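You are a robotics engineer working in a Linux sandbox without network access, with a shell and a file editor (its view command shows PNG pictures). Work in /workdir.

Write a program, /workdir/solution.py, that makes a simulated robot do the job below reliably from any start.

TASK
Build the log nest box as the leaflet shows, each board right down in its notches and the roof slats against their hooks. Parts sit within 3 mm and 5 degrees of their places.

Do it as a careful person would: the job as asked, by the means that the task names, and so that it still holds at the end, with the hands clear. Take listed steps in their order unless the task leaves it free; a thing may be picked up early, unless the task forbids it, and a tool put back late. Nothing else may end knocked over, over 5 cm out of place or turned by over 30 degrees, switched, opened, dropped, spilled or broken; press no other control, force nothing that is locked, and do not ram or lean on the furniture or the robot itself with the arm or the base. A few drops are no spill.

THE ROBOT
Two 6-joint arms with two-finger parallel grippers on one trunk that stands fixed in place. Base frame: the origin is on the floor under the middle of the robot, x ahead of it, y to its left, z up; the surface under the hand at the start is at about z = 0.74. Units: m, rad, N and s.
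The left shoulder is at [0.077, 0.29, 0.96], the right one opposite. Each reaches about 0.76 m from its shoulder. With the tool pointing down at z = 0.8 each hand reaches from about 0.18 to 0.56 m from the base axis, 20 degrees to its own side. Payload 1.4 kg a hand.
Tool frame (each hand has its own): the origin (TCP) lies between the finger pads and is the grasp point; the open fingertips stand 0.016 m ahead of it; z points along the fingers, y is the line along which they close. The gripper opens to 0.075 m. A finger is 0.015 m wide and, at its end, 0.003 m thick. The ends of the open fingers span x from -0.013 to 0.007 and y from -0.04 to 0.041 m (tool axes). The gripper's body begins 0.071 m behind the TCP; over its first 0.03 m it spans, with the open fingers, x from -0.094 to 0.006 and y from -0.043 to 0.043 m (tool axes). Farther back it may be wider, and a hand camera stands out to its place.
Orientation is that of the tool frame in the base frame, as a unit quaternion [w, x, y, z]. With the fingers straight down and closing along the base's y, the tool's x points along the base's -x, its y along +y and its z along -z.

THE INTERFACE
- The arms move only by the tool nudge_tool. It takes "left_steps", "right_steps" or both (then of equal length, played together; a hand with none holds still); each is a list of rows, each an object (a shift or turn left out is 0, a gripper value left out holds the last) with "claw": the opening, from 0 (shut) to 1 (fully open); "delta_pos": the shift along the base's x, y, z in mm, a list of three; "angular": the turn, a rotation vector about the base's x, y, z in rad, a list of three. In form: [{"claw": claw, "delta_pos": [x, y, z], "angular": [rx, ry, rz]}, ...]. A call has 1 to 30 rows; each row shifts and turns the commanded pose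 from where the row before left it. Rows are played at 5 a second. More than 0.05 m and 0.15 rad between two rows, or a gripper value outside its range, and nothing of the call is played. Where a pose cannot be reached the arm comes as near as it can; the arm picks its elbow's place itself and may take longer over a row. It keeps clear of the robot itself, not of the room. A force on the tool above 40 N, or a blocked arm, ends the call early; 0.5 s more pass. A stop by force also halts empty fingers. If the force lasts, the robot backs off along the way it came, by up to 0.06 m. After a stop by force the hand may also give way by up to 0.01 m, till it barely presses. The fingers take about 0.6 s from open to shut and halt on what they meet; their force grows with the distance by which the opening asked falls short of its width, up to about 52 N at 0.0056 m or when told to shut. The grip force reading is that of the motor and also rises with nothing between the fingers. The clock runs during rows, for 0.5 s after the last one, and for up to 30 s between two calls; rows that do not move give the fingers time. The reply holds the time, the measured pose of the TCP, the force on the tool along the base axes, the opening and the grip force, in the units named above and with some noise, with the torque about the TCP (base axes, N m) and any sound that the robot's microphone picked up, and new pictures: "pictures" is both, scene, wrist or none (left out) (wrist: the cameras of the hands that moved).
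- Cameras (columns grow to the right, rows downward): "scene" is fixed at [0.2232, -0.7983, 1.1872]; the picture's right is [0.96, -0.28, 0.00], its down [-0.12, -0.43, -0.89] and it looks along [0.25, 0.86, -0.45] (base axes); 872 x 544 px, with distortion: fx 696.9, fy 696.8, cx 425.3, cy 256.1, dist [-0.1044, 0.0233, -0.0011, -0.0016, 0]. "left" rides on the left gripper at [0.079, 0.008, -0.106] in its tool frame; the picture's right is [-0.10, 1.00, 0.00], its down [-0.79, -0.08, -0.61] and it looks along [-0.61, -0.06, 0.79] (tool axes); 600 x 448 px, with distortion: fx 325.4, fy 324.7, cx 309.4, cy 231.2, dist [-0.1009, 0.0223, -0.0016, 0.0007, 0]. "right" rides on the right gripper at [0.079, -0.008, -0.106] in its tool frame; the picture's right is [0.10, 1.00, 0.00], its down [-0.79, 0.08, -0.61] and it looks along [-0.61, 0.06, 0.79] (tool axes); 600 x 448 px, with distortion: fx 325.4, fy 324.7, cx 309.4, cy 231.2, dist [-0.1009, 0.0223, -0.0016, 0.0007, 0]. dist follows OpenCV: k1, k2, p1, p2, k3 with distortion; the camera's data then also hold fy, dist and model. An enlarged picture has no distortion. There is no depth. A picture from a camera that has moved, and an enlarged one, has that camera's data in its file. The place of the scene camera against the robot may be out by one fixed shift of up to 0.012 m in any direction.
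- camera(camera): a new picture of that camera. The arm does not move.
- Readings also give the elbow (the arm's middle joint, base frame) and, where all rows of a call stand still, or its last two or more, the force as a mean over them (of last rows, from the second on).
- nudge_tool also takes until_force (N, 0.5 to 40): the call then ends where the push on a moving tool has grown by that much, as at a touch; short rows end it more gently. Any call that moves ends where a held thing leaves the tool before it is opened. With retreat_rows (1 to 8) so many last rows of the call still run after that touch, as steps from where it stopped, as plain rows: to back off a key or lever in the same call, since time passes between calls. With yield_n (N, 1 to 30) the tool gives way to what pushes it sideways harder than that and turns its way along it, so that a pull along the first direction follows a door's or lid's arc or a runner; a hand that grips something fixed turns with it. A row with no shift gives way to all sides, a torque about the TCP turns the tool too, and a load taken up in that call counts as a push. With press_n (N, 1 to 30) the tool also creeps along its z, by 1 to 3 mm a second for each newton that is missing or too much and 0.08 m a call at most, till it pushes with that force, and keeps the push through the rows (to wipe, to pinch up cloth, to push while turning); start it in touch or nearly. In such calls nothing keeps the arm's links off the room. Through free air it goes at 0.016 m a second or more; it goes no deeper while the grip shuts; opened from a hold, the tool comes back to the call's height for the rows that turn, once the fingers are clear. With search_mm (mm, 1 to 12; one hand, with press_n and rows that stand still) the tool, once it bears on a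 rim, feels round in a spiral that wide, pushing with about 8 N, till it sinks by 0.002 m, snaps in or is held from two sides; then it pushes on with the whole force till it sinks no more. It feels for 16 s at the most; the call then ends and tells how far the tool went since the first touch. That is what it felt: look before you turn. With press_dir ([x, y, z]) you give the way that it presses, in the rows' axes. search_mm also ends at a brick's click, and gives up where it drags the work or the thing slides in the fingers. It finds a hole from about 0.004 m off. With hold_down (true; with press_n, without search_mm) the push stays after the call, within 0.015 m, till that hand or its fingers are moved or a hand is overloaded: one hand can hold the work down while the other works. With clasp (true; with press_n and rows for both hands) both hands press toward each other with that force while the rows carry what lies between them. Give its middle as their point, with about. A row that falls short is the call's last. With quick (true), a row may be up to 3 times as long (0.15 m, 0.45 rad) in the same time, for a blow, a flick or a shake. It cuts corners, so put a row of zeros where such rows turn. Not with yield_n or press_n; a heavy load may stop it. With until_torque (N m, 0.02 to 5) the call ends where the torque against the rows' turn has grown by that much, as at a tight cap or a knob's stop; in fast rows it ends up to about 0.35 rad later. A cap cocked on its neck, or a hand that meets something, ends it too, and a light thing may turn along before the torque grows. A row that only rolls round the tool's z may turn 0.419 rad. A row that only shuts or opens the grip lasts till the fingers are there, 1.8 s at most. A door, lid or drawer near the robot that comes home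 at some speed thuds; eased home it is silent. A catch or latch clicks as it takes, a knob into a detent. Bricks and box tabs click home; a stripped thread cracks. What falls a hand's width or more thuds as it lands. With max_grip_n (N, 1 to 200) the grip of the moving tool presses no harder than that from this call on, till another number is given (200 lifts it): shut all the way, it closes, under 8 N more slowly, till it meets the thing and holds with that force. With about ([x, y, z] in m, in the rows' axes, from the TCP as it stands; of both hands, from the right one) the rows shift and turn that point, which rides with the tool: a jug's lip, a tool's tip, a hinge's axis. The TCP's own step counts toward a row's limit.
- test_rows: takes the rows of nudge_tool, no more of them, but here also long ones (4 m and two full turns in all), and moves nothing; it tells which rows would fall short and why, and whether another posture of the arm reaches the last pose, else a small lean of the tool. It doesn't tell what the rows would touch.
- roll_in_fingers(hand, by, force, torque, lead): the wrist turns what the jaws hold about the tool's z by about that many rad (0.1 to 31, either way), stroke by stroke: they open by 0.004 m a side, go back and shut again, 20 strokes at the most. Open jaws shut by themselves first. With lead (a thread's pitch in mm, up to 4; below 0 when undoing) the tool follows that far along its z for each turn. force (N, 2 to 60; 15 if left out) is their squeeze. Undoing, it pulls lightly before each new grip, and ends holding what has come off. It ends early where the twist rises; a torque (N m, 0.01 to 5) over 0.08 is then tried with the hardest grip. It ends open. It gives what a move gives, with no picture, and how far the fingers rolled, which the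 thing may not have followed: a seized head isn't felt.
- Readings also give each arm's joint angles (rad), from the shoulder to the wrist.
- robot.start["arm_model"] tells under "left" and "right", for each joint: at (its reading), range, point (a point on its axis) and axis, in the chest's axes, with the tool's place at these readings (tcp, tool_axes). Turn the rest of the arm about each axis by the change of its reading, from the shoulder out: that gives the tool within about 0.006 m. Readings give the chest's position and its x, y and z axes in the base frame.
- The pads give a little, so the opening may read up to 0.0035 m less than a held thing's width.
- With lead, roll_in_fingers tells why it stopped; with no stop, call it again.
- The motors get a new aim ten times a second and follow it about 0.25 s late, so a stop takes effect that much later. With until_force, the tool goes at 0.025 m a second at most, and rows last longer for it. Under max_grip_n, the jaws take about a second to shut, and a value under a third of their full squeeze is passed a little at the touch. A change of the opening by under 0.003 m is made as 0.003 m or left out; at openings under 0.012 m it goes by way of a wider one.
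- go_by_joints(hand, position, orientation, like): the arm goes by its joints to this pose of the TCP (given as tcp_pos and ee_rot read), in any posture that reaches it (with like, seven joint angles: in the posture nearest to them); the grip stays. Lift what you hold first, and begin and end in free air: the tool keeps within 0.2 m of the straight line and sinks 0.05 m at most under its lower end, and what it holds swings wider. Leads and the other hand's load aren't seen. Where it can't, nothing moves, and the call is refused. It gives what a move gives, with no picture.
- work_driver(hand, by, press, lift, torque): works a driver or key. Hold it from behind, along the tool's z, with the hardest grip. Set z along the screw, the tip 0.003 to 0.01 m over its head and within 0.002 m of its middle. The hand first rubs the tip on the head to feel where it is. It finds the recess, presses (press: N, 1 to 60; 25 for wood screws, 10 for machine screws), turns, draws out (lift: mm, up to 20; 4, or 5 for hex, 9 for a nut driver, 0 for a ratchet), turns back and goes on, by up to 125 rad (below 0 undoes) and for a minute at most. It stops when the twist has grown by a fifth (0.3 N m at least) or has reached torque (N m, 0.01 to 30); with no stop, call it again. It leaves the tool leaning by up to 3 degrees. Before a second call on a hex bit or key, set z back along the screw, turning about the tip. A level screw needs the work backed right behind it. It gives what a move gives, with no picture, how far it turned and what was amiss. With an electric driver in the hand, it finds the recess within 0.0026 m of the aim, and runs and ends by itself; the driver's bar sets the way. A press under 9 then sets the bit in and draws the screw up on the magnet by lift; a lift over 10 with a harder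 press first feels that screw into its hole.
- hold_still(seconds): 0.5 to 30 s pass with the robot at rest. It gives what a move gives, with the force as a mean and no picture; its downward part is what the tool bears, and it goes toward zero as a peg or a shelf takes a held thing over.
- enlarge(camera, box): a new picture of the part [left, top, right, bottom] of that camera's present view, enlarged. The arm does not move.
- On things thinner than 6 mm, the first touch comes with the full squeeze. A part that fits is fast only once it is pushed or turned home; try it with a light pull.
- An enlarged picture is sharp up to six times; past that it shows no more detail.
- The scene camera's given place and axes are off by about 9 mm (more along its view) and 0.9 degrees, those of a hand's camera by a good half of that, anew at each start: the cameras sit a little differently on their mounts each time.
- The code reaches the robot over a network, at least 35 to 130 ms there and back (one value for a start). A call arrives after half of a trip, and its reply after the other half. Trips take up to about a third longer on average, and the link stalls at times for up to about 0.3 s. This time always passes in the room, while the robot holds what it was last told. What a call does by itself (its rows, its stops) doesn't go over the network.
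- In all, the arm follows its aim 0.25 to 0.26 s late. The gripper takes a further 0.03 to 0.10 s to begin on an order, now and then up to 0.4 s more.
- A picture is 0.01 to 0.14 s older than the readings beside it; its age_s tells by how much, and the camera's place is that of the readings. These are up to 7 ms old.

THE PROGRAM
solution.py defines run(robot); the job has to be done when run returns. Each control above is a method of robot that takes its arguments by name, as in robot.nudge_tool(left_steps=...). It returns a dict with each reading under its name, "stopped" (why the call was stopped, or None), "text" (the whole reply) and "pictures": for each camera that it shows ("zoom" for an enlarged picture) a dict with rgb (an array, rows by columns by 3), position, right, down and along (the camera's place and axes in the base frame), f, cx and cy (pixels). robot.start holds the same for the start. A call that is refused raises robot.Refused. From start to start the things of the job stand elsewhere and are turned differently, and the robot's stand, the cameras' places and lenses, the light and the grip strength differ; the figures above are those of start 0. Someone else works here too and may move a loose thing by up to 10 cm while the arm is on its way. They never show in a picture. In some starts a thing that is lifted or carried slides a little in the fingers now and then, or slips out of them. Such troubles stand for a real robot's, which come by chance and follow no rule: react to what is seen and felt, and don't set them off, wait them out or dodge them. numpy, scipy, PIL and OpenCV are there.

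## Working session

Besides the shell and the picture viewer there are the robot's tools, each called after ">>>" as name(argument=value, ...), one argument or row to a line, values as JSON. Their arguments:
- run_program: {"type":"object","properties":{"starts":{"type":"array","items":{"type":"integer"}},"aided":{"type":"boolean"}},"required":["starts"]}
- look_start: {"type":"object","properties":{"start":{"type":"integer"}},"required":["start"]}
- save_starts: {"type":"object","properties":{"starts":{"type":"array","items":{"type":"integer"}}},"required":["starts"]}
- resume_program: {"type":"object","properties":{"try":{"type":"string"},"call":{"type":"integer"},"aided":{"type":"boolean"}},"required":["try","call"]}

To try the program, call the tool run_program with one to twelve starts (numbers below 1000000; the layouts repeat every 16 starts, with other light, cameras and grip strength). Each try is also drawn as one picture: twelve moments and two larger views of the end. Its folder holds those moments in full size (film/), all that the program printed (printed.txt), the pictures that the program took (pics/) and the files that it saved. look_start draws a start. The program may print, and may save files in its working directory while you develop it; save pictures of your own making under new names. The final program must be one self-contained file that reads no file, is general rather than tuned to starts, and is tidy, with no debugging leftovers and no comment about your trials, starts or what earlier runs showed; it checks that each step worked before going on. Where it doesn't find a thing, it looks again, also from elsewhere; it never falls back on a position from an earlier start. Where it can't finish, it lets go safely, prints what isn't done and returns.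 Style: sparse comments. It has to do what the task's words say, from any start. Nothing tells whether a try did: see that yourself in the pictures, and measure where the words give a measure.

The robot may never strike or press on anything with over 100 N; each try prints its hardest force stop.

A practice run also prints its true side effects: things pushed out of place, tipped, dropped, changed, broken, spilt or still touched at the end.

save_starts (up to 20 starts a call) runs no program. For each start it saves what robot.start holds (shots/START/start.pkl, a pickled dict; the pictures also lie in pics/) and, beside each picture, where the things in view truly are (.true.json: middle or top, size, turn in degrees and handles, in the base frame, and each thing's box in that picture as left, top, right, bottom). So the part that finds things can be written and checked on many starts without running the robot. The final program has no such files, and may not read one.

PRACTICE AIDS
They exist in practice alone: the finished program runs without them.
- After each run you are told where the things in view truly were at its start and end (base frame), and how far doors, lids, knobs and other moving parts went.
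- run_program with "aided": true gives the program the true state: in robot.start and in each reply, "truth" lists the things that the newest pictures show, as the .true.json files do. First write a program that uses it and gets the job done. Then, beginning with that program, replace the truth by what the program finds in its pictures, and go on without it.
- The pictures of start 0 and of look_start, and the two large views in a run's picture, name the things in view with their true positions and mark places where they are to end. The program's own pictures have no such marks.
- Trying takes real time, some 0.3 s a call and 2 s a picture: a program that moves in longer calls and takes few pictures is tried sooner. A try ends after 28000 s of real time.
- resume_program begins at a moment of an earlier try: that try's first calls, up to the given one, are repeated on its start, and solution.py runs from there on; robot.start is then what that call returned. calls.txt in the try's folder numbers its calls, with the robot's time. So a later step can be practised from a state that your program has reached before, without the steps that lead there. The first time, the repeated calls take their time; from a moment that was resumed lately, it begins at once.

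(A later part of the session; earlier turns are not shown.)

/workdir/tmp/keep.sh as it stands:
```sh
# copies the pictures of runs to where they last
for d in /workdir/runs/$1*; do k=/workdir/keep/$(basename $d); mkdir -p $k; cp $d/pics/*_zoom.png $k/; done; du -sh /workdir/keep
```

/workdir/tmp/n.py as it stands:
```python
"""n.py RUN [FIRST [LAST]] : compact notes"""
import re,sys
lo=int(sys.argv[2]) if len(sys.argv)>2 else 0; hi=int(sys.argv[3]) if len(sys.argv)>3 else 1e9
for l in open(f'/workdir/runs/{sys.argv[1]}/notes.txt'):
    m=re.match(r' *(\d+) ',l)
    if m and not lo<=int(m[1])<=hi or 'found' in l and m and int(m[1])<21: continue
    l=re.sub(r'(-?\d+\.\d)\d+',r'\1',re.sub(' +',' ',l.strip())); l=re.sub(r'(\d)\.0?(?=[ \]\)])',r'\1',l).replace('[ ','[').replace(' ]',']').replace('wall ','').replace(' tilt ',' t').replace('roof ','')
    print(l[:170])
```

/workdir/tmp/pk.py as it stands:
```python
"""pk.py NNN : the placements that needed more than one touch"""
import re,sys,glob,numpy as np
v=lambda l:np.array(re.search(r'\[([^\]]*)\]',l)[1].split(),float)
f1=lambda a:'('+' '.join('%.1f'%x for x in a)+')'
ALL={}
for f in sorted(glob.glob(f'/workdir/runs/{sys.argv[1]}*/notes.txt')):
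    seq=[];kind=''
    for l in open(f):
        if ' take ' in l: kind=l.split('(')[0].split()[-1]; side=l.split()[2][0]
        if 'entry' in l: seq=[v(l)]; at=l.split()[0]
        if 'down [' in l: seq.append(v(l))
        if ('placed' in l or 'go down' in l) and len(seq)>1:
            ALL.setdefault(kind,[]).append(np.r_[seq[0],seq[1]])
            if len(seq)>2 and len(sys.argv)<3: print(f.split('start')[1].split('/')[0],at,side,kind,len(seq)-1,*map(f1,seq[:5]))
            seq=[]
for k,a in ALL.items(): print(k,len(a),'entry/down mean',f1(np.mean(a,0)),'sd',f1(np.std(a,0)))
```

>>> run_program(
  starts=[77,78,79,80,81,82,83,84,85,86,87,88],
  aided=true,
)

```text
start 77: the program ran to its end; ended at 891 s after 627 calls; force stops 0; side effects: none; picture: runs/035_start77/film.png
truly, at the start (base frame, m): nest box floor middle [0.437, -0.154, 0.767], turned 81.0 degrees; notched wall board middle [0.385, 0.058, 0.77], turned -15.0 degrees; notched wall board middle [0.551, 0.013, 0.77], turned -15.0 degrees; notched wall board middle [0.397, 0.102, 0.77], turned -15.0 degrees; notched wall board middle [0.563, 0.057, 0.77], turned -15.0 degrees; notched wall board middle [0.409, 0.145, 0.77], turned -15.0 degrees; notched wall board middle [0.575, 0.1, 0.77], turned -15.0 degrees; notched wall board middle [0.421, 0.189, 0.77], turned -15.0 degrees; notched wall board middle [0.587, 0.143, 0.77], turned -15.0 degrees; notched wall board middle [0.433, 0.232, 0.77], turned -15.0 degrees; notched wall board middle [0.599, 0.187, 0.77], turned -15.0 degrees; entrance gable middle [0.251, -0.444, 0.781], turned -15.0 degrees; plain gable middle [0.413, -0.488, 0.781], turned -15.0 degrees; green roof slat middle [0.295, -0.28, 0.757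], turned -105.0 degrees; green roof slat middle [0.459, -0.324, 0.757], turned -105.0 degrees; green roof slat middle [0.273, -0.357, 0.757], turned -105.0 degrees
truly, at the end (base frame, m): nest box floor middle [0.455, -0.105, 0.767], turned 74.0 degrees; notched wall board middle [0.505, -0.119, 0.805], turned 75.0 degrees; notched wall board middle [0.441, -0.155, 0.785], turned -15.0 degrees; notched wall board middle [0.505, -0.118, 0.845], turned 75.0 degrees; notched wall board middle [0.469, -0.055, 0.785], turned -15.0 degrees; notched wall board middle [0.405, -0.091, 0.805], turned -105.0 degrees; notched wall board middle [0.468, -0.055, 0.825], turned -15.0 degrees; notched wall board middle [0.441, -0.155, 0.825], turned -15.0 degrees; notched wall board middle [0.404, -0.091, 0.845], turned -105.0 degrees; notched wall board middle [0.441, -0.155, 0.864], turned -15.0 degrees; notched wall board middle [0.469, -0.055, 0.864], turned -15.0 degrees; entrance gable middle [0.405, -0.091, 0.896], turned 75.0 degrees; plain gable middle [0.505, -0.119, 0.896], turned 75.0 degrees; green roof slat middle [0.469, -0.048, 0.895], turned -106.0 degrees; green roof slat middle [0.438, -0.161, 0.895], turned -106.0 degrees; green roof slat middle [0.462, -0.079, 0.917], turned -106.0 degrees
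the wall board would not go down
The nest box is built.
calls 627, real 1978 s, in calls 1681 s

start 78: the program ran to its end; ended at 829 s after 599 calls; force stops 0; side effects: none; picture: runs/035_start78/film.png
truly, at the start (base frame, m): nest box floor middle [0.485, 0.046, 0.767], turned -89.0 degrees; notched wall board middle [0.362, 0.22, 0.77], turned 1.0 degrees; notched wall board middle [0.534, 0.222, 0.77], turned 1.0 degrees; notched wall board middle [0.362, 0.265, 0.77], turned 1.0 degrees; notched wall board middle [0.534, 0.267, 0.77], turned 1.0 degrees; notched wall board middle [0.362, 0.31, 0.77], turned 1.0 degrees; notched wall board middle [0.534, 0.312, 0.77], turned 1.0 degrees; notched wall board middle [0.361, 0.355, 0.77], turned 1.0 degrees; notched wall board middle [0.533, 0.357, 0.77], turned 1.0 degrees; notched wall board middle [0.361, 0.4, 0.77], turned 1.0 degrees; notched wall board middle [0.533, 0.402, 0.77], turned 1.0 degrees; entrance gable middle [0.369, -0.3, 0.781], turned 1.0 degrees; plain gable middle [0.537, -0.298, 0.781], turned 1.0 degrees; green roof slat middle [0.367, -0.13, 0.757], turned -89.0 degrees; green roof slat middle [0.537, -0.128, 0.757], turned -89.0 degrees; green roof slat middle [0.368, -0.21, 0.757], turned -89.0 degrees
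truly, at the end (base frame, m): nest box floor middle [0.485, 0.046, 0.767], turned -89.0 degrees; notched wall board middle [0.538, 0.045, 0.845], turned 90.0 degrees; notched wall board middle [0.485, 0.098, 0.785], turned 1.0 degrees; notched wall board middle [0.434, 0.045, 0.805], turned -89.0 degrees; notched wall board middle [0.486, -0.006, 0.785], turned 1.0 degrees; notched wall board middle [0.485, 0.097, 0.825], turned 1.0 degrees; notched wall board middle [0.538, 0.046, 0.805], turned -89.0 degrees; notched wall board middle [0.434, 0.045, 0.845], turned -90.0 degrees; notched wall board middle [0.486, -0.007, 0.825], turned 1.0 degrees; notched wall board middle [0.487, -0.007, 0.865], turned 0.0 degrees; notched wall board middle [0.486, 0.097, 0.865], turned 0.0 degrees; entrance gable middle [0.539, 0.046, 0.896], turned 90.0 degrees; plain gable middle [0.435, 0.045, 0.896], turned 90.0 degrees; green roof slat middle [0.485, 0.104, 0.895], turned -90.0 degrees; green roof slat middle [0.535, -0.062, 0.757], turned -93.0 degrees; green roof slat middle [0.486, 0.018, 0.917], turned -90.0 degrees
no wall board can be taken
no wall board can be taken
the fingers missed the roof slat
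the roof slat is not where it was
no roof slat can be taken
no roof slat can be taken
no roof slat can be taken
no roof slat can be taken
no roof slat can be taken
no roof slat can be taken
no roof slat can be taken
no roof slat can be taken
no roof slat can be taken
no roof slat can be taken
no roof slat can be taken
no roof slat can be taken
no roof slat can be taken
no roof slat can be taken
Not in place: 1 roof slat, 1 ridge
calls 599, real 1832 s, in calls 1547 s

start 79: the program ran to its end; ended at 756 s after 569 calls; force stops 0; side effects: none; picture: runs/035_start79/film.png
truly, at the start (base frame, m): nest box floor middle [0.462, 0.015, 0.767], turned 100.0 degrees; notched wall board middle [0.331, 0.167, 0.77], turned 15.0 degrees; notched wall board middle [0.497, 0.211, 0.77], turned 15.0 degrees; notched wall board middle [0.32, 0.211, 0.77], turned 15.0 degrees; notched wall board middle [0.486, 0.255, 0.77], turned 15.0 degrees; notched wall board middle [0.308, 0.254, 0.77], turned 15.0 degrees; notched wall board middle [0.474, 0.298, 0.77], turned 15.0 degrees; notched wall board middle [0.297, 0.298, 0.77], turned 15.0 degrees; notched wall board middle [0.463, 0.342, 0.77], turned 15.0 degrees; notched wall board middle [0.285, 0.341, 0.77], turned 15.0 degrees; notched wall board middle [0.451, 0.385, 0.77], turned 15.0 degrees; entrance gable middle [0.466, -0.335, 0.781], turned 15.0 degrees; plain gable middle [0.629, -0.292, 0.781], turned 15.0 degrees; green roof slat middle [0.422, -0.171, 0.757], turned -75.0 degrees; green roof slat middle [0.586, -0.127, 0.757], turned -75.0 degrees; green roof slat middle [0.442, -0.248, 0.757], turned -75.0 degrees
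truly, at the end (base frame, m): nest box floor middle [0.463, 0.014, 0.767], turned 100.0 degrees; notched wall board middle [0.454, 0.065, 0.785], turned 10.0 degrees; notched wall board middle [0.473, -0.037, 0.785], turned 10.0 degrees; notched wall board middle [0.413, 0.004, 0.845], turned -79.0 degrees; notched wall board middle [0.515, 0.023, 0.805], turned -80.0 degrees; notched wall board middle [0.412, 0.004, 0.805], turned -80.0 degrees; notched wall board middle [0.473, -0.038, 0.825], turned 10.0 degrees; notched wall board middle [0.454, 0.064, 0.864], turned 11.0 degrees; notched wall board middle [0.515, 0.023, 0.845], turned -79.0 degrees; notched wall board middle [0.454, 0.065, 0.825], turned 10.0 degrees; notched wall board middle [0.473, -0.038, 0.864], turned 11.0 degrees; entrance gable middle [0.515, 0.023, 0.896], turned 101.0 degrees; plain gable middle [0.413, 0.004, 0.896], turned 101.0 degrees; green roof slat middle [0.473, -0.044, 0.895], turned -79.0 degrees; green roof slat middle [0.453, 0.071, 0.895], turned 101.0 degrees; green roof slat middle [0.467, -0.013, 0.917], turned -79.0 degrees
The nest box is built.
calls 569, real 1807 s, in calls 1563 s

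start 80: the program ran to its end; ended at 769 s after 571 calls; force stops 0; side effects: none; picture: runs/035_start80/film.png
truly, at the start (base frame, m): nest box floor middle [0.393, 0.032, 0.767], turned -26.0 degrees; notched wall board middle [0.27, 0.191, 0.77], turned 0.0 degrees; notched wall board middle [0.442, 0.19, 0.77], turned 0.0 degrees; notched wall board middle [0.27, 0.236, 0.77], turned 0.0 degrees; notched wall board middle [0.442, 0.235, 0.77], turned 0.0 degrees; notched wall board middle [0.27, 0.281, 0.77], turned 0.0 degrees; notched wall board middle [0.442, 0.28, 0.77], turned 0.0 degrees; notched wall board middle [0.27, 0.326, 0.77], turned 0.0 degrees; notched wall board middle [0.442, 0.325, 0.77], turned 0.0 degrees; notched wall board middle [0.27, 0.371, 0.77], turned 0.0 degrees; notched wall board middle [0.442, 0.37, 0.77], turned 0.0 degrees; entrance gable middle [0.272, -0.329, 0.781], turned 0.0 degrees; plain gable middle [0.44, -0.33, 0.781], turned 0.0 degrees; green roof slat middle [0.271, -0.159, 0.757], turned -90.0 degrees; green roof slat middle [0.441, -0.16, 0.757], turned -90.0 degrees; green roof slat middle [0.271, -0.239, 0.757], turned -90.0 degrees
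truly, at the end (base frame, m): nest box floor middle [0.391, 0.0, 0.767], turned -90.0 degrees; notched wall board middle [0.391, 0.052, 0.785], turned 0.0 degrees; notched wall board middle [0.391, -0.052, 0.785], turned 0.0 degrees; notched wall board middle [0.339, 0.0, 0.805], turned -90.0 degrees; notched wall board middle [0.443, -0.001, 0.805], turned -90.0 degrees; notched wall board middle [0.392, 0.051, 0.825], turned 0.0 degrees; notched wall board middle [0.391, -0.053, 0.825], turned 0.0 degrees; notched wall board middle [0.339, 0.0, 0.845], turned -90.0 degrees; notched wall board middle [0.443, -0.001, 0.845], turned -91.0 degrees; notched wall board middle [0.392, 0.051, 0.864], turned -1.0 degrees; notched wall board middle [0.391, -0.053, 0.864], turned -1.0 degrees; entrance gable middle [0.339, 0.0, 0.896], turned 89.0 degrees; plain gable middle [0.443, -0.002, 0.896], turned 89.0 degrees; green roof slat middle [0.392, 0.057, 0.895], turned 89.0 degrees; green roof slat middle [0.392, 0.026, 0.917], turned -91.0 degrees; green roof slat middle [0.389, -0.028, 0.917], turned -91.0 degrees
the roof slat has moved
The nest box is built.
calls 571, real 1775 s, in calls 1517 s

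start 81: the program ran to its end; ended at 758 s after 597 calls; force stops 0; side effects: none; picture: runs/035_start81/film.png
truly, at the start (base frame, m): nest box floor middle [0.432, -0.012, 0.767], turned -87.0 degrees; notched wall board middle [0.302, 0.156, 0.77], turned 3.0 degrees; notched wall board middle [0.587, 0.104, 0.752], turned 76.0 degrees; notched wall board middle [0.299, 0.201, 0.77], turned 3.0 degrees; notched wall board middle [0.471, 0.21, 0.77], turned 3.0 degrees; notched wall board middle [0.297, 0.246, 0.77], turned 3.0 degrees; notched wall board middle [0.469, 0.255, 0.77], turned 3.0 degrees; notched wall board middle [0.295, 0.291, 0.77], turned 3.0 degrees; notched wall board middle [0.466, 0.3, 0.77], turned 3.0 degrees; notched wall board middle [0.292, 0.336, 0.77], turned 3.0 degrees; notched wall board middle [0.464, 0.345, 0.77], turned 3.0 degrees; entrance gable middle [0.331, -0.363, 0.781], turned 3.0 degrees; plain gable middle [0.499, -0.354, 0.781], turned 3.0 degrees; green roof slat middle [0.321, -0.193, 0.757], turned -87.0 degrees; green roof slat middle [0.491, -0.184, 0.757], turned -87.0 degrees; green roof slat middle [0.325, -0.273, 0.757], turned -87.0 degrees
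truly, at the end (base frame, m): nest box floor middle [0.405, 0.005, 0.767], turned -90.0 degrees; notched wall board middle [0.405, 0.057, 0.785], turned 0.0 degrees; notched wall board middle [0.405, -0.047, 0.785], turned 0.0 degrees; notched wall board middle [0.353, 0.005, 0.805], turned -90.0 degrees; notched wall board middle [0.457, 0.004, 0.805], turned -90.0 degrees; notched wall board middle [0.405, 0.057, 0.825], turned 0.0 degrees; notched wall board middle [0.405, -0.047, 0.825], turned 0.0 degrees; notched wall board middle [0.353, 0.004, 0.845], turned -90.0 degrees; notched wall board middle [0.457, 0.005, 0.845], turned -90.0 degrees; notched wall board middle [0.405, 0.057, 0.864], turned 0.0 degrees; notched wall board middle [0.405, -0.047, 0.864], turned 0.0 degrees; entrance gable middle [0.457, 0.005, 0.896], turned 90.0 degrees; plain gable middle [0.353, 0.005, 0.896], turned 90.0 degrees; green roof slat middle [0.404, 0.063, 0.895], turned -90.0 degrees; green roof slat middle [0.405, -0.053, 0.895], turned -90.0 degrees; green roof slat middle [0.407, -0.022, 0.917], turned -90.0 degrees
The nest box is built.
calls 597, real 1852 s, in calls 1595 s

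start 82: the program ran to its end; ended at 792 s after 557 calls; force stops 1, the hardest at 45 N; side effects: none; picture: runs/035_start82/film.png
truly, at the start (base frame, m): nest box floor middle [0.418, -0.092, 0.767], turned -169.0 degrees; notched wall board middle [0.311, 0.106, 0.77], turned -8.0 degrees; notched wall board middle [0.482, 0.081, 0.77], turned -8.0 degrees; notched wall board middle [0.318, 0.15, 0.77], turned -8.0 degrees; notched wall board middle [0.488, 0.125, 0.77], turned -8.0 degrees; notched wall board middle [0.324, 0.195, 0.77], turned -8.0 degrees; notched wall board middle [0.495, 0.17, 0.77], turned -8.0 degrees; notched wall board middle [0.331, 0.239, 0.77], turned -8.0 degrees; notched wall board middle [0.501, 0.214, 0.77], turned -8.0 degrees; notched wall board middle [0.338, 0.284, 0.77], turned -8.0 degrees; notched wall board middle [0.508, 0.259, 0.77], turned -8.0 degrees; entrance gable middle [0.238, -0.409, 0.781], turned -8.0 degrees; plain gable middle [0.404, -0.433, 0.781], turned -8.0 degrees; green roof slat middle [0.268, -0.216, 0.757], turned -92.0 degrees; green roof slat middle [0.43, -0.265, 0.757], turned -98.0 degrees; green roof slat middle [0.25, -0.32, 0.757], turned -98.0 degrees
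truly, at the end (base frame, m): nest box floor middle [0.489, -0.233, 0.767], turned -156.0 degrees; notched wall board middle [0.551, -0.358, 0.813], turned -130.0 degrees; notched wall board middle [0.549, -0.349, 0.76], turned 53.0 degrees; notched wall board middle [0.477, -0.37, 0.828], turned 142.0 degrees; notched wall board middle [0.442, -0.254, 0.785], turned -66.0 degrees; notched wall board middle [0.537, -0.212, 0.785], turned -66.0 degrees; notched wall board middle [0.542, -0.282, 0.803], turned -40.0 degrees; notched wall board middle [0.468, -0.186, 0.805], turned -155.0 degrees; notched wall board middle [0.478, -0.36, 0.786], turned -38.0 degrees; notched wall board middle [0.213, 0.089, 0.765], turned 89.0 degrees; notched wall board middle [0.47, -0.295, 0.826], turned -131.0 degrees; entrance gable middle [0.301, 0.044, 0.781], turned 179.0 degrees; plain gable middle [0.267, 0.141, 0.793], turned 179.0 degrees; green roof slat middle [0.262, -0.232, 0.757], turned -115.0 degrees; green roof slat middle [0.397, -0.347, 0.757], turned -106.0 degrees; green roof slat middle [0.243, -0.33, 0.757], turned -115.0 degrees
the floor has moved
the floor has moved
a wall board slipped out of the left hand
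the gable would not go down
BUG
row 1 steps farther than a row can; nothing moved
BUG
row 1 steps farther than a row can; nothing moved
BUG
row 1 steps farther than a row can; nothing moved
BUG
row 1 steps farther than a row can; nothing moved
BUG
row 1 steps farther than a row can; nothing moved
BUG
row 1 steps farther than a row can; nothing moved
Not in place: 1 wall board, 2 gable, 4 roof slat, 1 ridge
calls 557, real 1966 s, in calls 1682 s

start 83: the program ran to its end; ended at 713 s after 551 calls; force stops 0; side effects: none; picture: runs/035_start83/film.png
truly, at the start (base frame, m): nest box floor middle [0.39, 0.011, 0.767], turned -92.0 degrees; notched wall board middle [0.257, 0.133, 0.77], turned 2.0 degrees; notched wall board middle [0.541, 0.08, 0.746], turned -85.0 degrees; notched wall board middle [0.255, 0.178, 0.77], turned 2.0 degrees; notched wall board middle [0.427, 0.183, 0.77], turned 2.0 degrees; notched wall board middle [0.254, 0.223, 0.77], turned 2.0 degrees; notched wall board middle [0.426, 0.228, 0.77], turned 2.0 degrees; notched wall board middle [0.253, 0.268, 0.77], turned 2.0 degrees; notched wall board middle [0.425, 0.273, 0.77], turned 2.0 degrees; notched wall board middle [0.252, 0.313, 0.77], turned 2.0 degrees; notched wall board middle [0.424, 0.318, 0.77], turned 2.0 degrees; entrance gable middle [0.273, -0.387, 0.781], turned 2.0 degrees; plain gable middle [0.441, -0.382, 0.781], turned 2.0 degrees; green roof slat middle [0.268, -0.217, 0.757], turned -88.0 degrees; green roof slat middle [0.438, -0.212, 0.757], turned -88.0 degrees; green roof slat middle [0.27, -0.297, 0.757], turned -88.0 degrees
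truly, at the end (base frame, m): nest box floor middle [0.388, -0.012, 0.767], turned -23.0 degrees; notched wall board middle [0.34, 0.008, 0.785], turned -113.0 degrees; notched wall board middle [0.436, -0.033, 0.785], turned -113.0 degrees; notched wall board middle [0.34, 0.008, 0.825], turned 67.0 degrees; notched wall board middle [0.409, 0.035, 0.805], turned -23.0 degrees; notched wall board middle [0.436, -0.033, 0.825], turned 67.0 degrees; notched wall board middle [0.368, -0.061, 0.805], turned -23.0 degrees; notched wall board middle [0.34, 0.008, 0.864], turned 67.0 degrees; notched wall board middle [0.409, 0.035, 0.845], turned -23.0 degrees; notched wall board middle [0.436, -0.033, 0.864], turned 67.0 degrees; notched wall board middle [0.368, -0.06, 0.845], turned -23.0 degrees; entrance gable middle [0.368, -0.061, 0.896], turned -23.0 degrees; plain gable middle [0.408, 0.035, 0.896], turned -23.0 degrees; green roof slat middle [0.335, 0.011, 0.895], turned -23.0 degrees; green roof slat middle [0.442, -0.035, 0.895], turned -23.0 degrees; green roof slat middle [0.363, -0.003, 0.917], turned -23.0 degrees
The nest box is built.
calls 551, real 1791 s, in calls 1538 s

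start 84: the program ran to its end; ended at 749 s after 567 calls; force stops 0; side effects: none; picture: runs/035_start84/film.png
truly, at the start (base frame, m): nest box floor middle [0.434, -0.074, 0.767], turned -99.0 degrees; notched wall board middle [0.341, 0.117, 0.77], turned -9.0 degrees; notched wall board middle [0.511, 0.091, 0.77], turned -9.0 degrees; notched wall board middle [0.347, 0.161, 0.77], turned -9.0 degrees; notched wall board middle [0.518, 0.136, 0.77], turned -9.0 degrees; notched wall board middle [0.354, 0.206, 0.77], turned -9.0 degrees; notched wall board middle [0.524, 0.18, 0.77], turned -9.0 degrees; notched wall board middle [0.361, 0.25, 0.77], turned -9.0 degrees; notched wall board middle [0.531, 0.225, 0.77], turned -9.0 degrees; notched wall board middle [0.368, 0.295, 0.77], turned -9.0 degrees; notched wall board middle [0.538, 0.269, 0.77], turned -9.0 degrees; entrance gable middle [0.264, -0.397, 0.781], turned -9.0 degrees; plain gable middle [0.431, -0.423, 0.781], turned -9.0 degrees; green roof slat middle [0.289, -0.229, 0.757], turned -99.0 degrees; green roof slat middle [0.457, -0.255, 0.757], turned -99.0 degrees; green roof slat middle [0.277, -0.308, 0.757], turned -99.0 degrees
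truly, at the end (base frame, m): nest box floor middle [0.395, -0.086, 0.767], turned 158.0 degrees; notched wall board middle [0.444, -0.105, 0.864], turned 68.0 degrees; notched wall board middle [0.347, -0.067, 0.785], turned -112.0 degrees; notched wall board middle [0.444, -0.105, 0.825], turned -112.0 degrees; notched wall board middle [0.415, -0.038, 0.805], turned -22.0 degrees; notched wall board middle [0.377, -0.134, 0.805], turned -22.0 degrees; notched wall board middle [0.348, -0.066, 0.825], turned -112.0 degrees; notched wall board middle [0.415, -0.037, 0.845], turned -22.0 degrees; notched wall board middle [0.377, -0.134, 0.845], turned -22.0 degrees; notched wall board middle [0.444, -0.105, 0.785], turned -112.0 degrees; notched wall board middle [0.348, -0.066, 0.864], turned -112.0 degrees; entrance gable middle [0.377, -0.134, 0.896], turned -22.0 degrees; plain gable middle [0.415, -0.037, 0.896], turned -22.0 degrees; green roof slat middle [0.342, -0.064, 0.895], turned -22.0 degrees; green roof slat middle [0.45, -0.106, 0.895], turned -22.0 degrees; green roof slat middle [0.37, -0.077, 0.917], turned -22.0 degrees
The nest box is built.
calls 567, real 1797 s, in calls 1541 s

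start 85: the program ran to its end; ended at 704 s after 535 calls; force stops 0; side effects: none; picture: runs/035_start85/film.png
truly, at the start (base frame, m): nest box floor middle [0.413, -0.022, 0.767], turned -160.0 degrees; notched wall board middle [0.316, 0.165, 0.77], turned -3.0 degrees; notched wall board middle [0.488, 0.156, 0.77], turned -3.0 degrees; notched wall board middle [0.318, 0.21, 0.77], turned -3.0 degrees; notched wall board middle [0.49, 0.201, 0.77], turned -3.0 degrees; notched wall board middle [0.321, 0.255, 0.77], turned -3.0 degrees; notched wall board middle [0.492, 0.246, 0.77], turned -3.0 degrees; notched wall board middle [0.323, 0.299, 0.77], turned -3.0 degrees; notched wall board middle [0.495, 0.291, 0.77], turned -3.0 degrees; notched wall board middle [0.325, 0.344, 0.77], turned -3.0 degrees; notched wall board middle [0.497, 0.336, 0.77], turned -3.0 degrees; entrance gable middle [0.293, -0.355, 0.781], turned -3.0 degrees; plain gable middle [0.461, -0.363, 0.781], turned -3.0 degrees; green roof slat middle [0.3, -0.185, 0.757], turned -93.0 degrees; green roof slat middle [0.47, -0.193, 0.757], turned -93.0 degrees; green roof slat middle [0.296, -0.265, 0.757], turned -93.0 degrees
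truly, at the end (base frame, m): nest box floor middle [0.414, -0.022, 0.767], turned -160.0 degrees; notched wall board middle [0.432, -0.07, 0.845], turned -160.0 degrees; notched wall board middle [0.463, -0.004, 0.785], turned -70.0 degrees; notched wall board middle [0.396, 0.027, 0.805], turned 20.0 degrees; notched wall board middle [0.365, -0.04, 0.785], turned -70.0 degrees; notched wall board middle [0.365, -0.039, 0.825], turned -70.0 degrees; notched wall board middle [0.432, -0.071, 0.805], turned 20.0 degrees; notched wall board middle [0.396, 0.028, 0.845], turned 20.0 degrees; notched wall board middle [0.463, -0.004, 0.825], turned -70.0 degrees; notched wall board middle [0.365, -0.039, 0.864], turned -70.0 degrees; notched wall board middle [0.463, -0.004, 0.864], turned -70.0 degrees; entrance gable middle [0.431, -0.07, 0.896], turned 20.0 degrees; plain gable middle [0.396, 0.027, 0.896], turned 20.0 degrees; green roof slat middle [0.468, -0.002, 0.895], turned -160.0 degrees; green roof slat middle [0.359, -0.043, 0.895], turned 20.0 degrees; green roof slat middle [0.439, -0.012, 0.917], turned -160.0 degrees
the fingers missed the ridge
The nest box is built.
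calls 535, real 1735 s, in calls 1454 s

start 86: the program ran to its end; ended at 781 s after 585 calls; force stops 0; side effects: none; picture: runs/035_start86/film.png
truly, at the start (base frame, m): nest box floor middle [0.46, -0.041, 0.767], turned -48.0 degrees; notched wall board middle [0.356, 0.166, 0.77], turned -7.0 degrees; notched wall board middle [0.527, 0.144, 0.77], turned -7.0 degrees; notched wall board middle [0.362, 0.211, 0.77], turned -7.0 degrees; notched wall board middle [0.533, 0.189, 0.77], turned -7.0 degrees; notched wall board middle [0.368, 0.256, 0.77], turned -7.0 degrees; notched wall board middle [0.538, 0.233, 0.77], turned -7.0 degrees; notched wall board middle [0.374, 0.3, 0.77], turned -7.0 degrees; notched wall board middle [0.544, 0.278, 0.77], turned -7.0 degrees; notched wall board middle [0.38, 0.345, 0.77], turned -7.0 degrees; notched wall board middle [0.55, 0.323, 0.77], turned -7.0 degrees; entrance gable middle [0.29, -0.349, 0.781], turned -7.0 degrees; plain gable middle [0.457, -0.371, 0.781], turned -7.0 degrees; green roof slat middle [0.311, -0.181, 0.757], turned -97.0 degrees; green roof slat middle [0.48, -0.203, 0.757], turned -97.0 degrees; green roof slat middle [0.301, -0.26, 0.757], turned -97.0 degrees
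truly, at the end (base frame, m): nest box floor middle [0.453, -0.01, 0.767], turned -90.0 degrees; notched wall board middle [0.453, -0.063, 0.785], turned 0.0 degrees; notched wall board middle [0.453, 0.041, 0.785], turned 0.0 degrees; notched wall board middle [0.505, -0.011, 0.805], turned -90.0 degrees; notched wall board middle [0.401, -0.011, 0.805], turned -90.0 degrees; notched wall board middle [0.453, 0.041, 0.825], turned 0.0 degrees; notched wall board middle [0.453, -0.063, 0.825], turned 0.0 degrees; notched wall board middle [0.401, -0.011, 0.845], turned -90.0 degrees; notched wall board middle [0.505, -0.011, 0.845], turned -91.0 degrees; notched wall board middle [0.453, -0.063, 0.864], turned 0.0 degrees; notched wall board middle [0.454, 0.041, 0.864], turned 0.0 degrees; entrance gable middle [0.506, -0.011, 0.896], turned -91.0 degrees; plain gable middle [0.401, -0.01, 0.896], turned 89.0 degrees; green roof slat middle [0.454, 0.048, 0.895], turned -90.0 degrees; green roof slat middle [0.453, -0.069, 0.895], turned -90.0 degrees; green roof slat middle [0.453, 0.017, 0.917], turned -90.0 degrees
a roof slat slipped out of the right hand
The nest box is built.
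calls 585, real 1869 s, in calls 1593 s

start 87: the program ran to its end; ended at 671 s after 537 calls; force stops 0; side effects: none; picture: runs/035_start87/film.png
truly, at the start (base frame, m): nest box floor middle [0.414, 0.0, 0.767], turned 91.0 degrees; notched wall board middle [0.299, 0.153, 0.77], turned -2.0 degrees; notched wall board middle [0.471, 0.146, 0.77], turned -2.0 degrees; notched wall board middle [0.301, 0.198, 0.77], turned -2.0 degrees; notched wall board middle [0.473, 0.191, 0.77], turned -2.0 degrees; notched wall board middle [0.303, 0.243, 0.77], turned -2.0 degrees; notched wall board middle [0.475, 0.236, 0.77], turned -2.0 degrees; notched wall board middle [0.305, 0.288, 0.77], turned -2.0 degrees; notched wall board middle [0.476, 0.281, 0.77], turned -2.0 degrees; notched wall board middle [0.306, 0.333, 0.77], turned -2.0 degrees; notched wall board middle [0.478, 0.326, 0.77], turned -2.0 degrees; entrance gable middle [0.282, -0.367, 0.781], turned -2.0 degrees; plain gable middle [0.45, -0.373, 0.781], turned -2.0 degrees; green roof slat middle [0.287, -0.197, 0.757], turned -92.0 degrees; green roof slat middle [0.457, -0.204, 0.757], turned -92.0 degrees; green roof slat middle [0.284, -0.277, 0.757], turned -92.0 degrees
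truly, at the end (base frame, m): nest box floor middle [0.414, 0.0, 0.767], turned 91.0 degrees; notched wall board middle [0.413, 0.052, 0.785], turned 1.0 degrees; notched wall board middle [0.415, -0.052, 0.785], turned 1.0 degrees; notched wall board middle [0.362, -0.001, 0.805], turned -89.0 degrees; notched wall board middle [0.466, 0.001, 0.805], turned -89.0 degrees; notched wall board middle [0.413, 0.052, 0.825], turned 2.0 degrees; notched wall board middle [0.416, -0.052, 0.825], turned 2.0 degrees; notched wall board middle [0.362, -0.002, 0.845], turned -88.0 degrees; notched wall board middle [0.466, 0.001, 0.845], turned -88.0 degrees; notched wall board middle [0.413, 0.051, 0.864], turned 2.0 degrees; notched wall board middle [0.416, -0.053, 0.864], turned 2.0 degrees; entrance gable middle [0.362, -0.002, 0.896], turned 92.0 degrees; plain gable middle [0.466, 0.001, 0.896], turned 92.0 degrees; green roof slat middle [0.412, 0.058, 0.895], turned 92.0 degrees; green roof slat middle [0.415, -0.059, 0.895], turned -88.0 degrees; green roof slat middle [0.412, 0.026, 0.917], turned -88.0 degrees
The nest box is built.
calls 537, real 1694 s, in calls 1453 s

start 88: the program ran to its end; ended at 779 s after 583 calls; force stops 0; side effects: none; picture: runs/035_start88/film.png
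truly, at the start (base frame, m): nest box floor middle [0.433, 0.222, 0.767], turned 109.0 degrees; notched wall board middle [0.297, 0.367, 0.77], turned 13.0 degrees; notched wall board middle [0.465, 0.405, 0.77], turned 13.0 degrees; notched wall board middle [0.287, 0.411, 0.77], turned 13.0 degrees; notched wall board middle [0.455, 0.449, 0.77], turned 13.0 degrees; notched wall board middle [0.277, 0.455, 0.77], turned 13.0 degrees; notched wall board middle [0.445, 0.493, 0.77], turned 13.0 degrees; notched wall board middle [0.267, 0.499, 0.77], turned 13.0 degrees; notched wall board middle [0.435, 0.537, 0.77], turned 13.0 degrees; notched wall board middle [0.258, 0.543, 0.77], turned 13.0 degrees; notched wall board middle [0.425, 0.581, 0.77], turned 13.0 degrees; entrance gable middle [0.414, -0.14, 0.781], turned 13.0 degrees; plain gable middle [0.578, -0.103, 0.781], turned 13.0 degrees; green roof slat middle [0.376, 0.026, 0.757], turned -77.0 degrees; green roof slat middle [0.541, 0.063, 0.757], turned -77.0 degrees; green roof slat middle [0.393, -0.052, 0.757], turned -77.0 degrees
truly, at the end (base frame, m): nest box floor middle [0.433, 0.222, 0.767], turned 109.0 degrees; notched wall board middle [0.416, 0.271, 0.785], turned 18.0 degrees; notched wall board middle [0.449, 0.173, 0.785], turned 18.0 degrees; notched wall board middle [0.482, 0.239, 0.805], turned -71.0 degrees; notched wall board middle [0.384, 0.205, 0.805], turned -71.0 degrees; notched wall board middle [0.417, 0.271, 0.825], turned 19.0 degrees; notched wall board middle [0.45, 0.173, 0.825], turned 19.0 degrees; notched wall board middle [0.483, 0.238, 0.845], turned -71.0 degrees; notched wall board middle [0.384, 0.205, 0.845], turned -71.0 degrees; notched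 wall board middle [0.417, 0.271, 0.864], turned 19.0 degrees; notched wall board middle [0.45, 0.173, 0.864], turned 19.0 degrees; entrance gable middle [0.384, 0.206, 0.896], turned -71.0 degrees; plain gable middle [0.483, 0.239, 0.896], turned 109.0 degrees; green roof slat middle [0.451, 0.167, 0.895], turned -71.0 degrees; green roof slat middle [0.414, 0.277, 0.895], turned -71.0 degrees; green roof slat middle [0.425, 0.248, 0.917], turned -71.0 degrees
The nest box is built.
calls 583, real 1770 s, in calls 1548 s
```

```bash
cd /workdir && sh tmp/keep.sh 035; cp -r src tmp/src_035; python tmp/fin.py 035 | cut -c1-150; python tmp/pk.py 035 | grep -v " slat [0-9] " | cut -c1-200; python tmp/n.py 035_start82 | grep -n "TROUBLE\|STOP\|lost\|found\|REFUS" | cut -c1-160 | tail -n +19 | head -50
```

```text
4.0G	/workdir/keep
start77 15 boards 1.0 max 2.0 (-0.0 -0.1 -0.4) (0.0 0.1 -0.4) (1.9 -0.6 0.3) (-1.3 -0.5 0.2) (0.3 -0.0 0.1) | bel 1.4 -0.4 -0.3 0.2 (-0.3 -0.6 1.9)
start78 15 boards 1.5 max 154.8 (0.4 1.6 -0.4) (0.4 1.6 -0.4) (48.6 -120.5 -84.2) (-0.2 -0.2 -0.0) (0.4 -0.8 0.7) | bel
start79 15 boards 1.3 max 1.3 (-0.6 -0.8 -0.4) (-0.5 -0.5 -0.4) (-0.3 -0.1 -0.1) (-1.0 -0.6 0.3) (-1.2 -0.2 0.2) | bel -0.4 -1.0 -0.6 -0.6 (0.8 -0.4 1
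start80 15 boards 1.4 max 2.1 (1.6 0.0 -0.4) (0.1 0.0 -0.4) (-0.7 0.6 -0.6) (-1.9 -0.8 0.7) (-0.9 0.7 -0.3) | bel 0.9 -0.6 -1.3 -0.2 (0.4 -0.3 1.2)
start81 15 boards 1.1 max 2.1 (-0.4 -0.0 -0.4) (0.1 0.0 -0.4) (0.3 0.0 -0.2) (1.3 -0.2 -0.0) (2.1 0.0 0.1) | bel 0.7 0.3 1.6 -0.6 (0.3 -0.2 1.5)
start82 7 boards 376.9 max 397.2 (52.0 -379.9 -103.4) (-10.9 -248.3 5.3) | bel
start83 15 boards 0.9 max 1.3 (-0.3 -0.6 -0.4) (0.6 -0.6 -0.4) (0.4 -0.4 0.2) (-0.6 -0.1 -0.1) (1.2 0.1 0.0) | bel 0.6 -0.9 0.8 0.2 (0.3 -0.6 1.1)
start84 15 boards 1.6 max 1.6 (-0.5 -0.6 -0.4) (-0.3 -0.8 -0.4) (-0.9 0.2 -0.2) (1.4 -0.2 0.0) (0.9 0.0 0.1) | bel 0.7 -0.7 1.2 0.8 (0.1 0.2 0.8)
start85 15 boards 1.2 max 1.3 (0.6 -1.1 -0.4) (-0.0 -0.2 -0.4) (0.7 -0.8 0.4) (0.2 0.3 -0.3) (0.8 0.0 0.1) | bel 0.5 0.5 1.2 1.1 (0.5 -0.2 1.3)
start86 15 boards 1.4 max 1.4 (0.5 1.0 -0.4) (-0.5 0.0 -0.4) (0.0 -0.5 0.2) (-1.0 -0.5 0.2) (0.0 -0.5 0.4) | bel -0.6 -0.1 0.7 -0.3 (-0.4 0.1 1.2)
start87 15 boards 1.6 max 1.7 (-1.0 0.0 -0.4) (-0.0 -0.0 -0.4) (0.9 -0.1 -0.1) (-0.1 -0.9 0.5) (1.5 0.7 -0.4) | bel 0.4 0.7 -1.4 1.4 (0.4 0.1 1.2)
start88 15 boards 1.3 max 1.3 (0.7 -0.6 -0.4) (-0.1 -0.9 -0.4) (0.1 -0.2 0.0) (-0.6 0.0 -0.1) (-1.0 -0.2 0.2) | bel -0.1 0.0 -1.0 1.5 (-0.1 0.0 1.3)
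80 164 l board 2 (-0.8 -0.5 32.8) (0.9 -0.1 3.6) (0.5 0.2 1.0)
81 324 r gable 2 (0.9 3.4 31.7) (-0.2 -6.2 10.7) (-0.7 0.1 0.7)
82 416 r gable 7 (-4.2 -9.3 28.2) (0.3 -6.5 16.2) (-0.6 -6.1 17.2) (-1.2 -6.0 17.6) (1.4 -4.1 8.8)
83 523 l ridge 2 (3.3 -0.2 27.3) (-0.3 -0.5 2.7) (-0.4 0.1 1.0)
84 527 r ridge 2 (-1.3 1.6 30.7) (4.1 0.1 8.9) (0.6 0.1 1.1)
86 250 l board 4 (-1.0 0.8 31.9) (0.3 0.2 5.5) (0.9 -0.3 4.8) (-0.4 0.4 3.3) (0.0 -0.2 1.4)
board 121 entry/down mean (-0.2 0.2 32.3 0.1 -0.1 0.9) sd (1.1 1.1 2.7 0.9 0.9 1.8)
gable 24 entry/down mean (-0.3 0.3 29.8 0.0 -0.6 2.0) sd (1.5 2.5 3.2 0.4 1.8 3.6)
slat 43 entry/down mean (0.4 1.0 33.1 1.1 -0.2 1.0) sd (1.9 2.2 3.1 1.0 1.5 0.9)
ridge 10 entry/down mean (-0.7 0.7 28.9 0.3 -0.2 2.2) sd (1.6 1.0 2.5 1.3 0.3 2.3)
497:522 REFUSED row 1 steps farther than a row can; nothing moved
498:522 TROUBLE Traceback (most recent call last):
531:523 REFUSED it found no way there; nothing moved
532:524 REFUSED row 1 steps farther than a row can; nothing moved
533:524 TROUBLE Traceback (most recent call last):
566:525 REFUSED it found no way there; nothing moved
567:526 REFUSED row 1 steps farther than a row can; nothing moved
568:526 TROUBLE Traceback (most recent call last):
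601:527 REFUSED it found no way there; nothing moved
602:528 REFUSED row 1 steps farther than a row can; nothing moved
603:528 TROUBLE Traceback (most recent call last):
636:529 REFUSED it found no way there; nothing moved
654:536 lost gable (495.8 -74.2 865.1 | 83.4 t0.4)
679:544 lost board (449.6 -17.5 865.2 | -5.6 t0.9)
682:549 lost slat (282.8 -211 754.2 | -1.8 t0.1)
691:549 found gable (274.5 152.4 756 | 2.2 t3.5) 11 0
```

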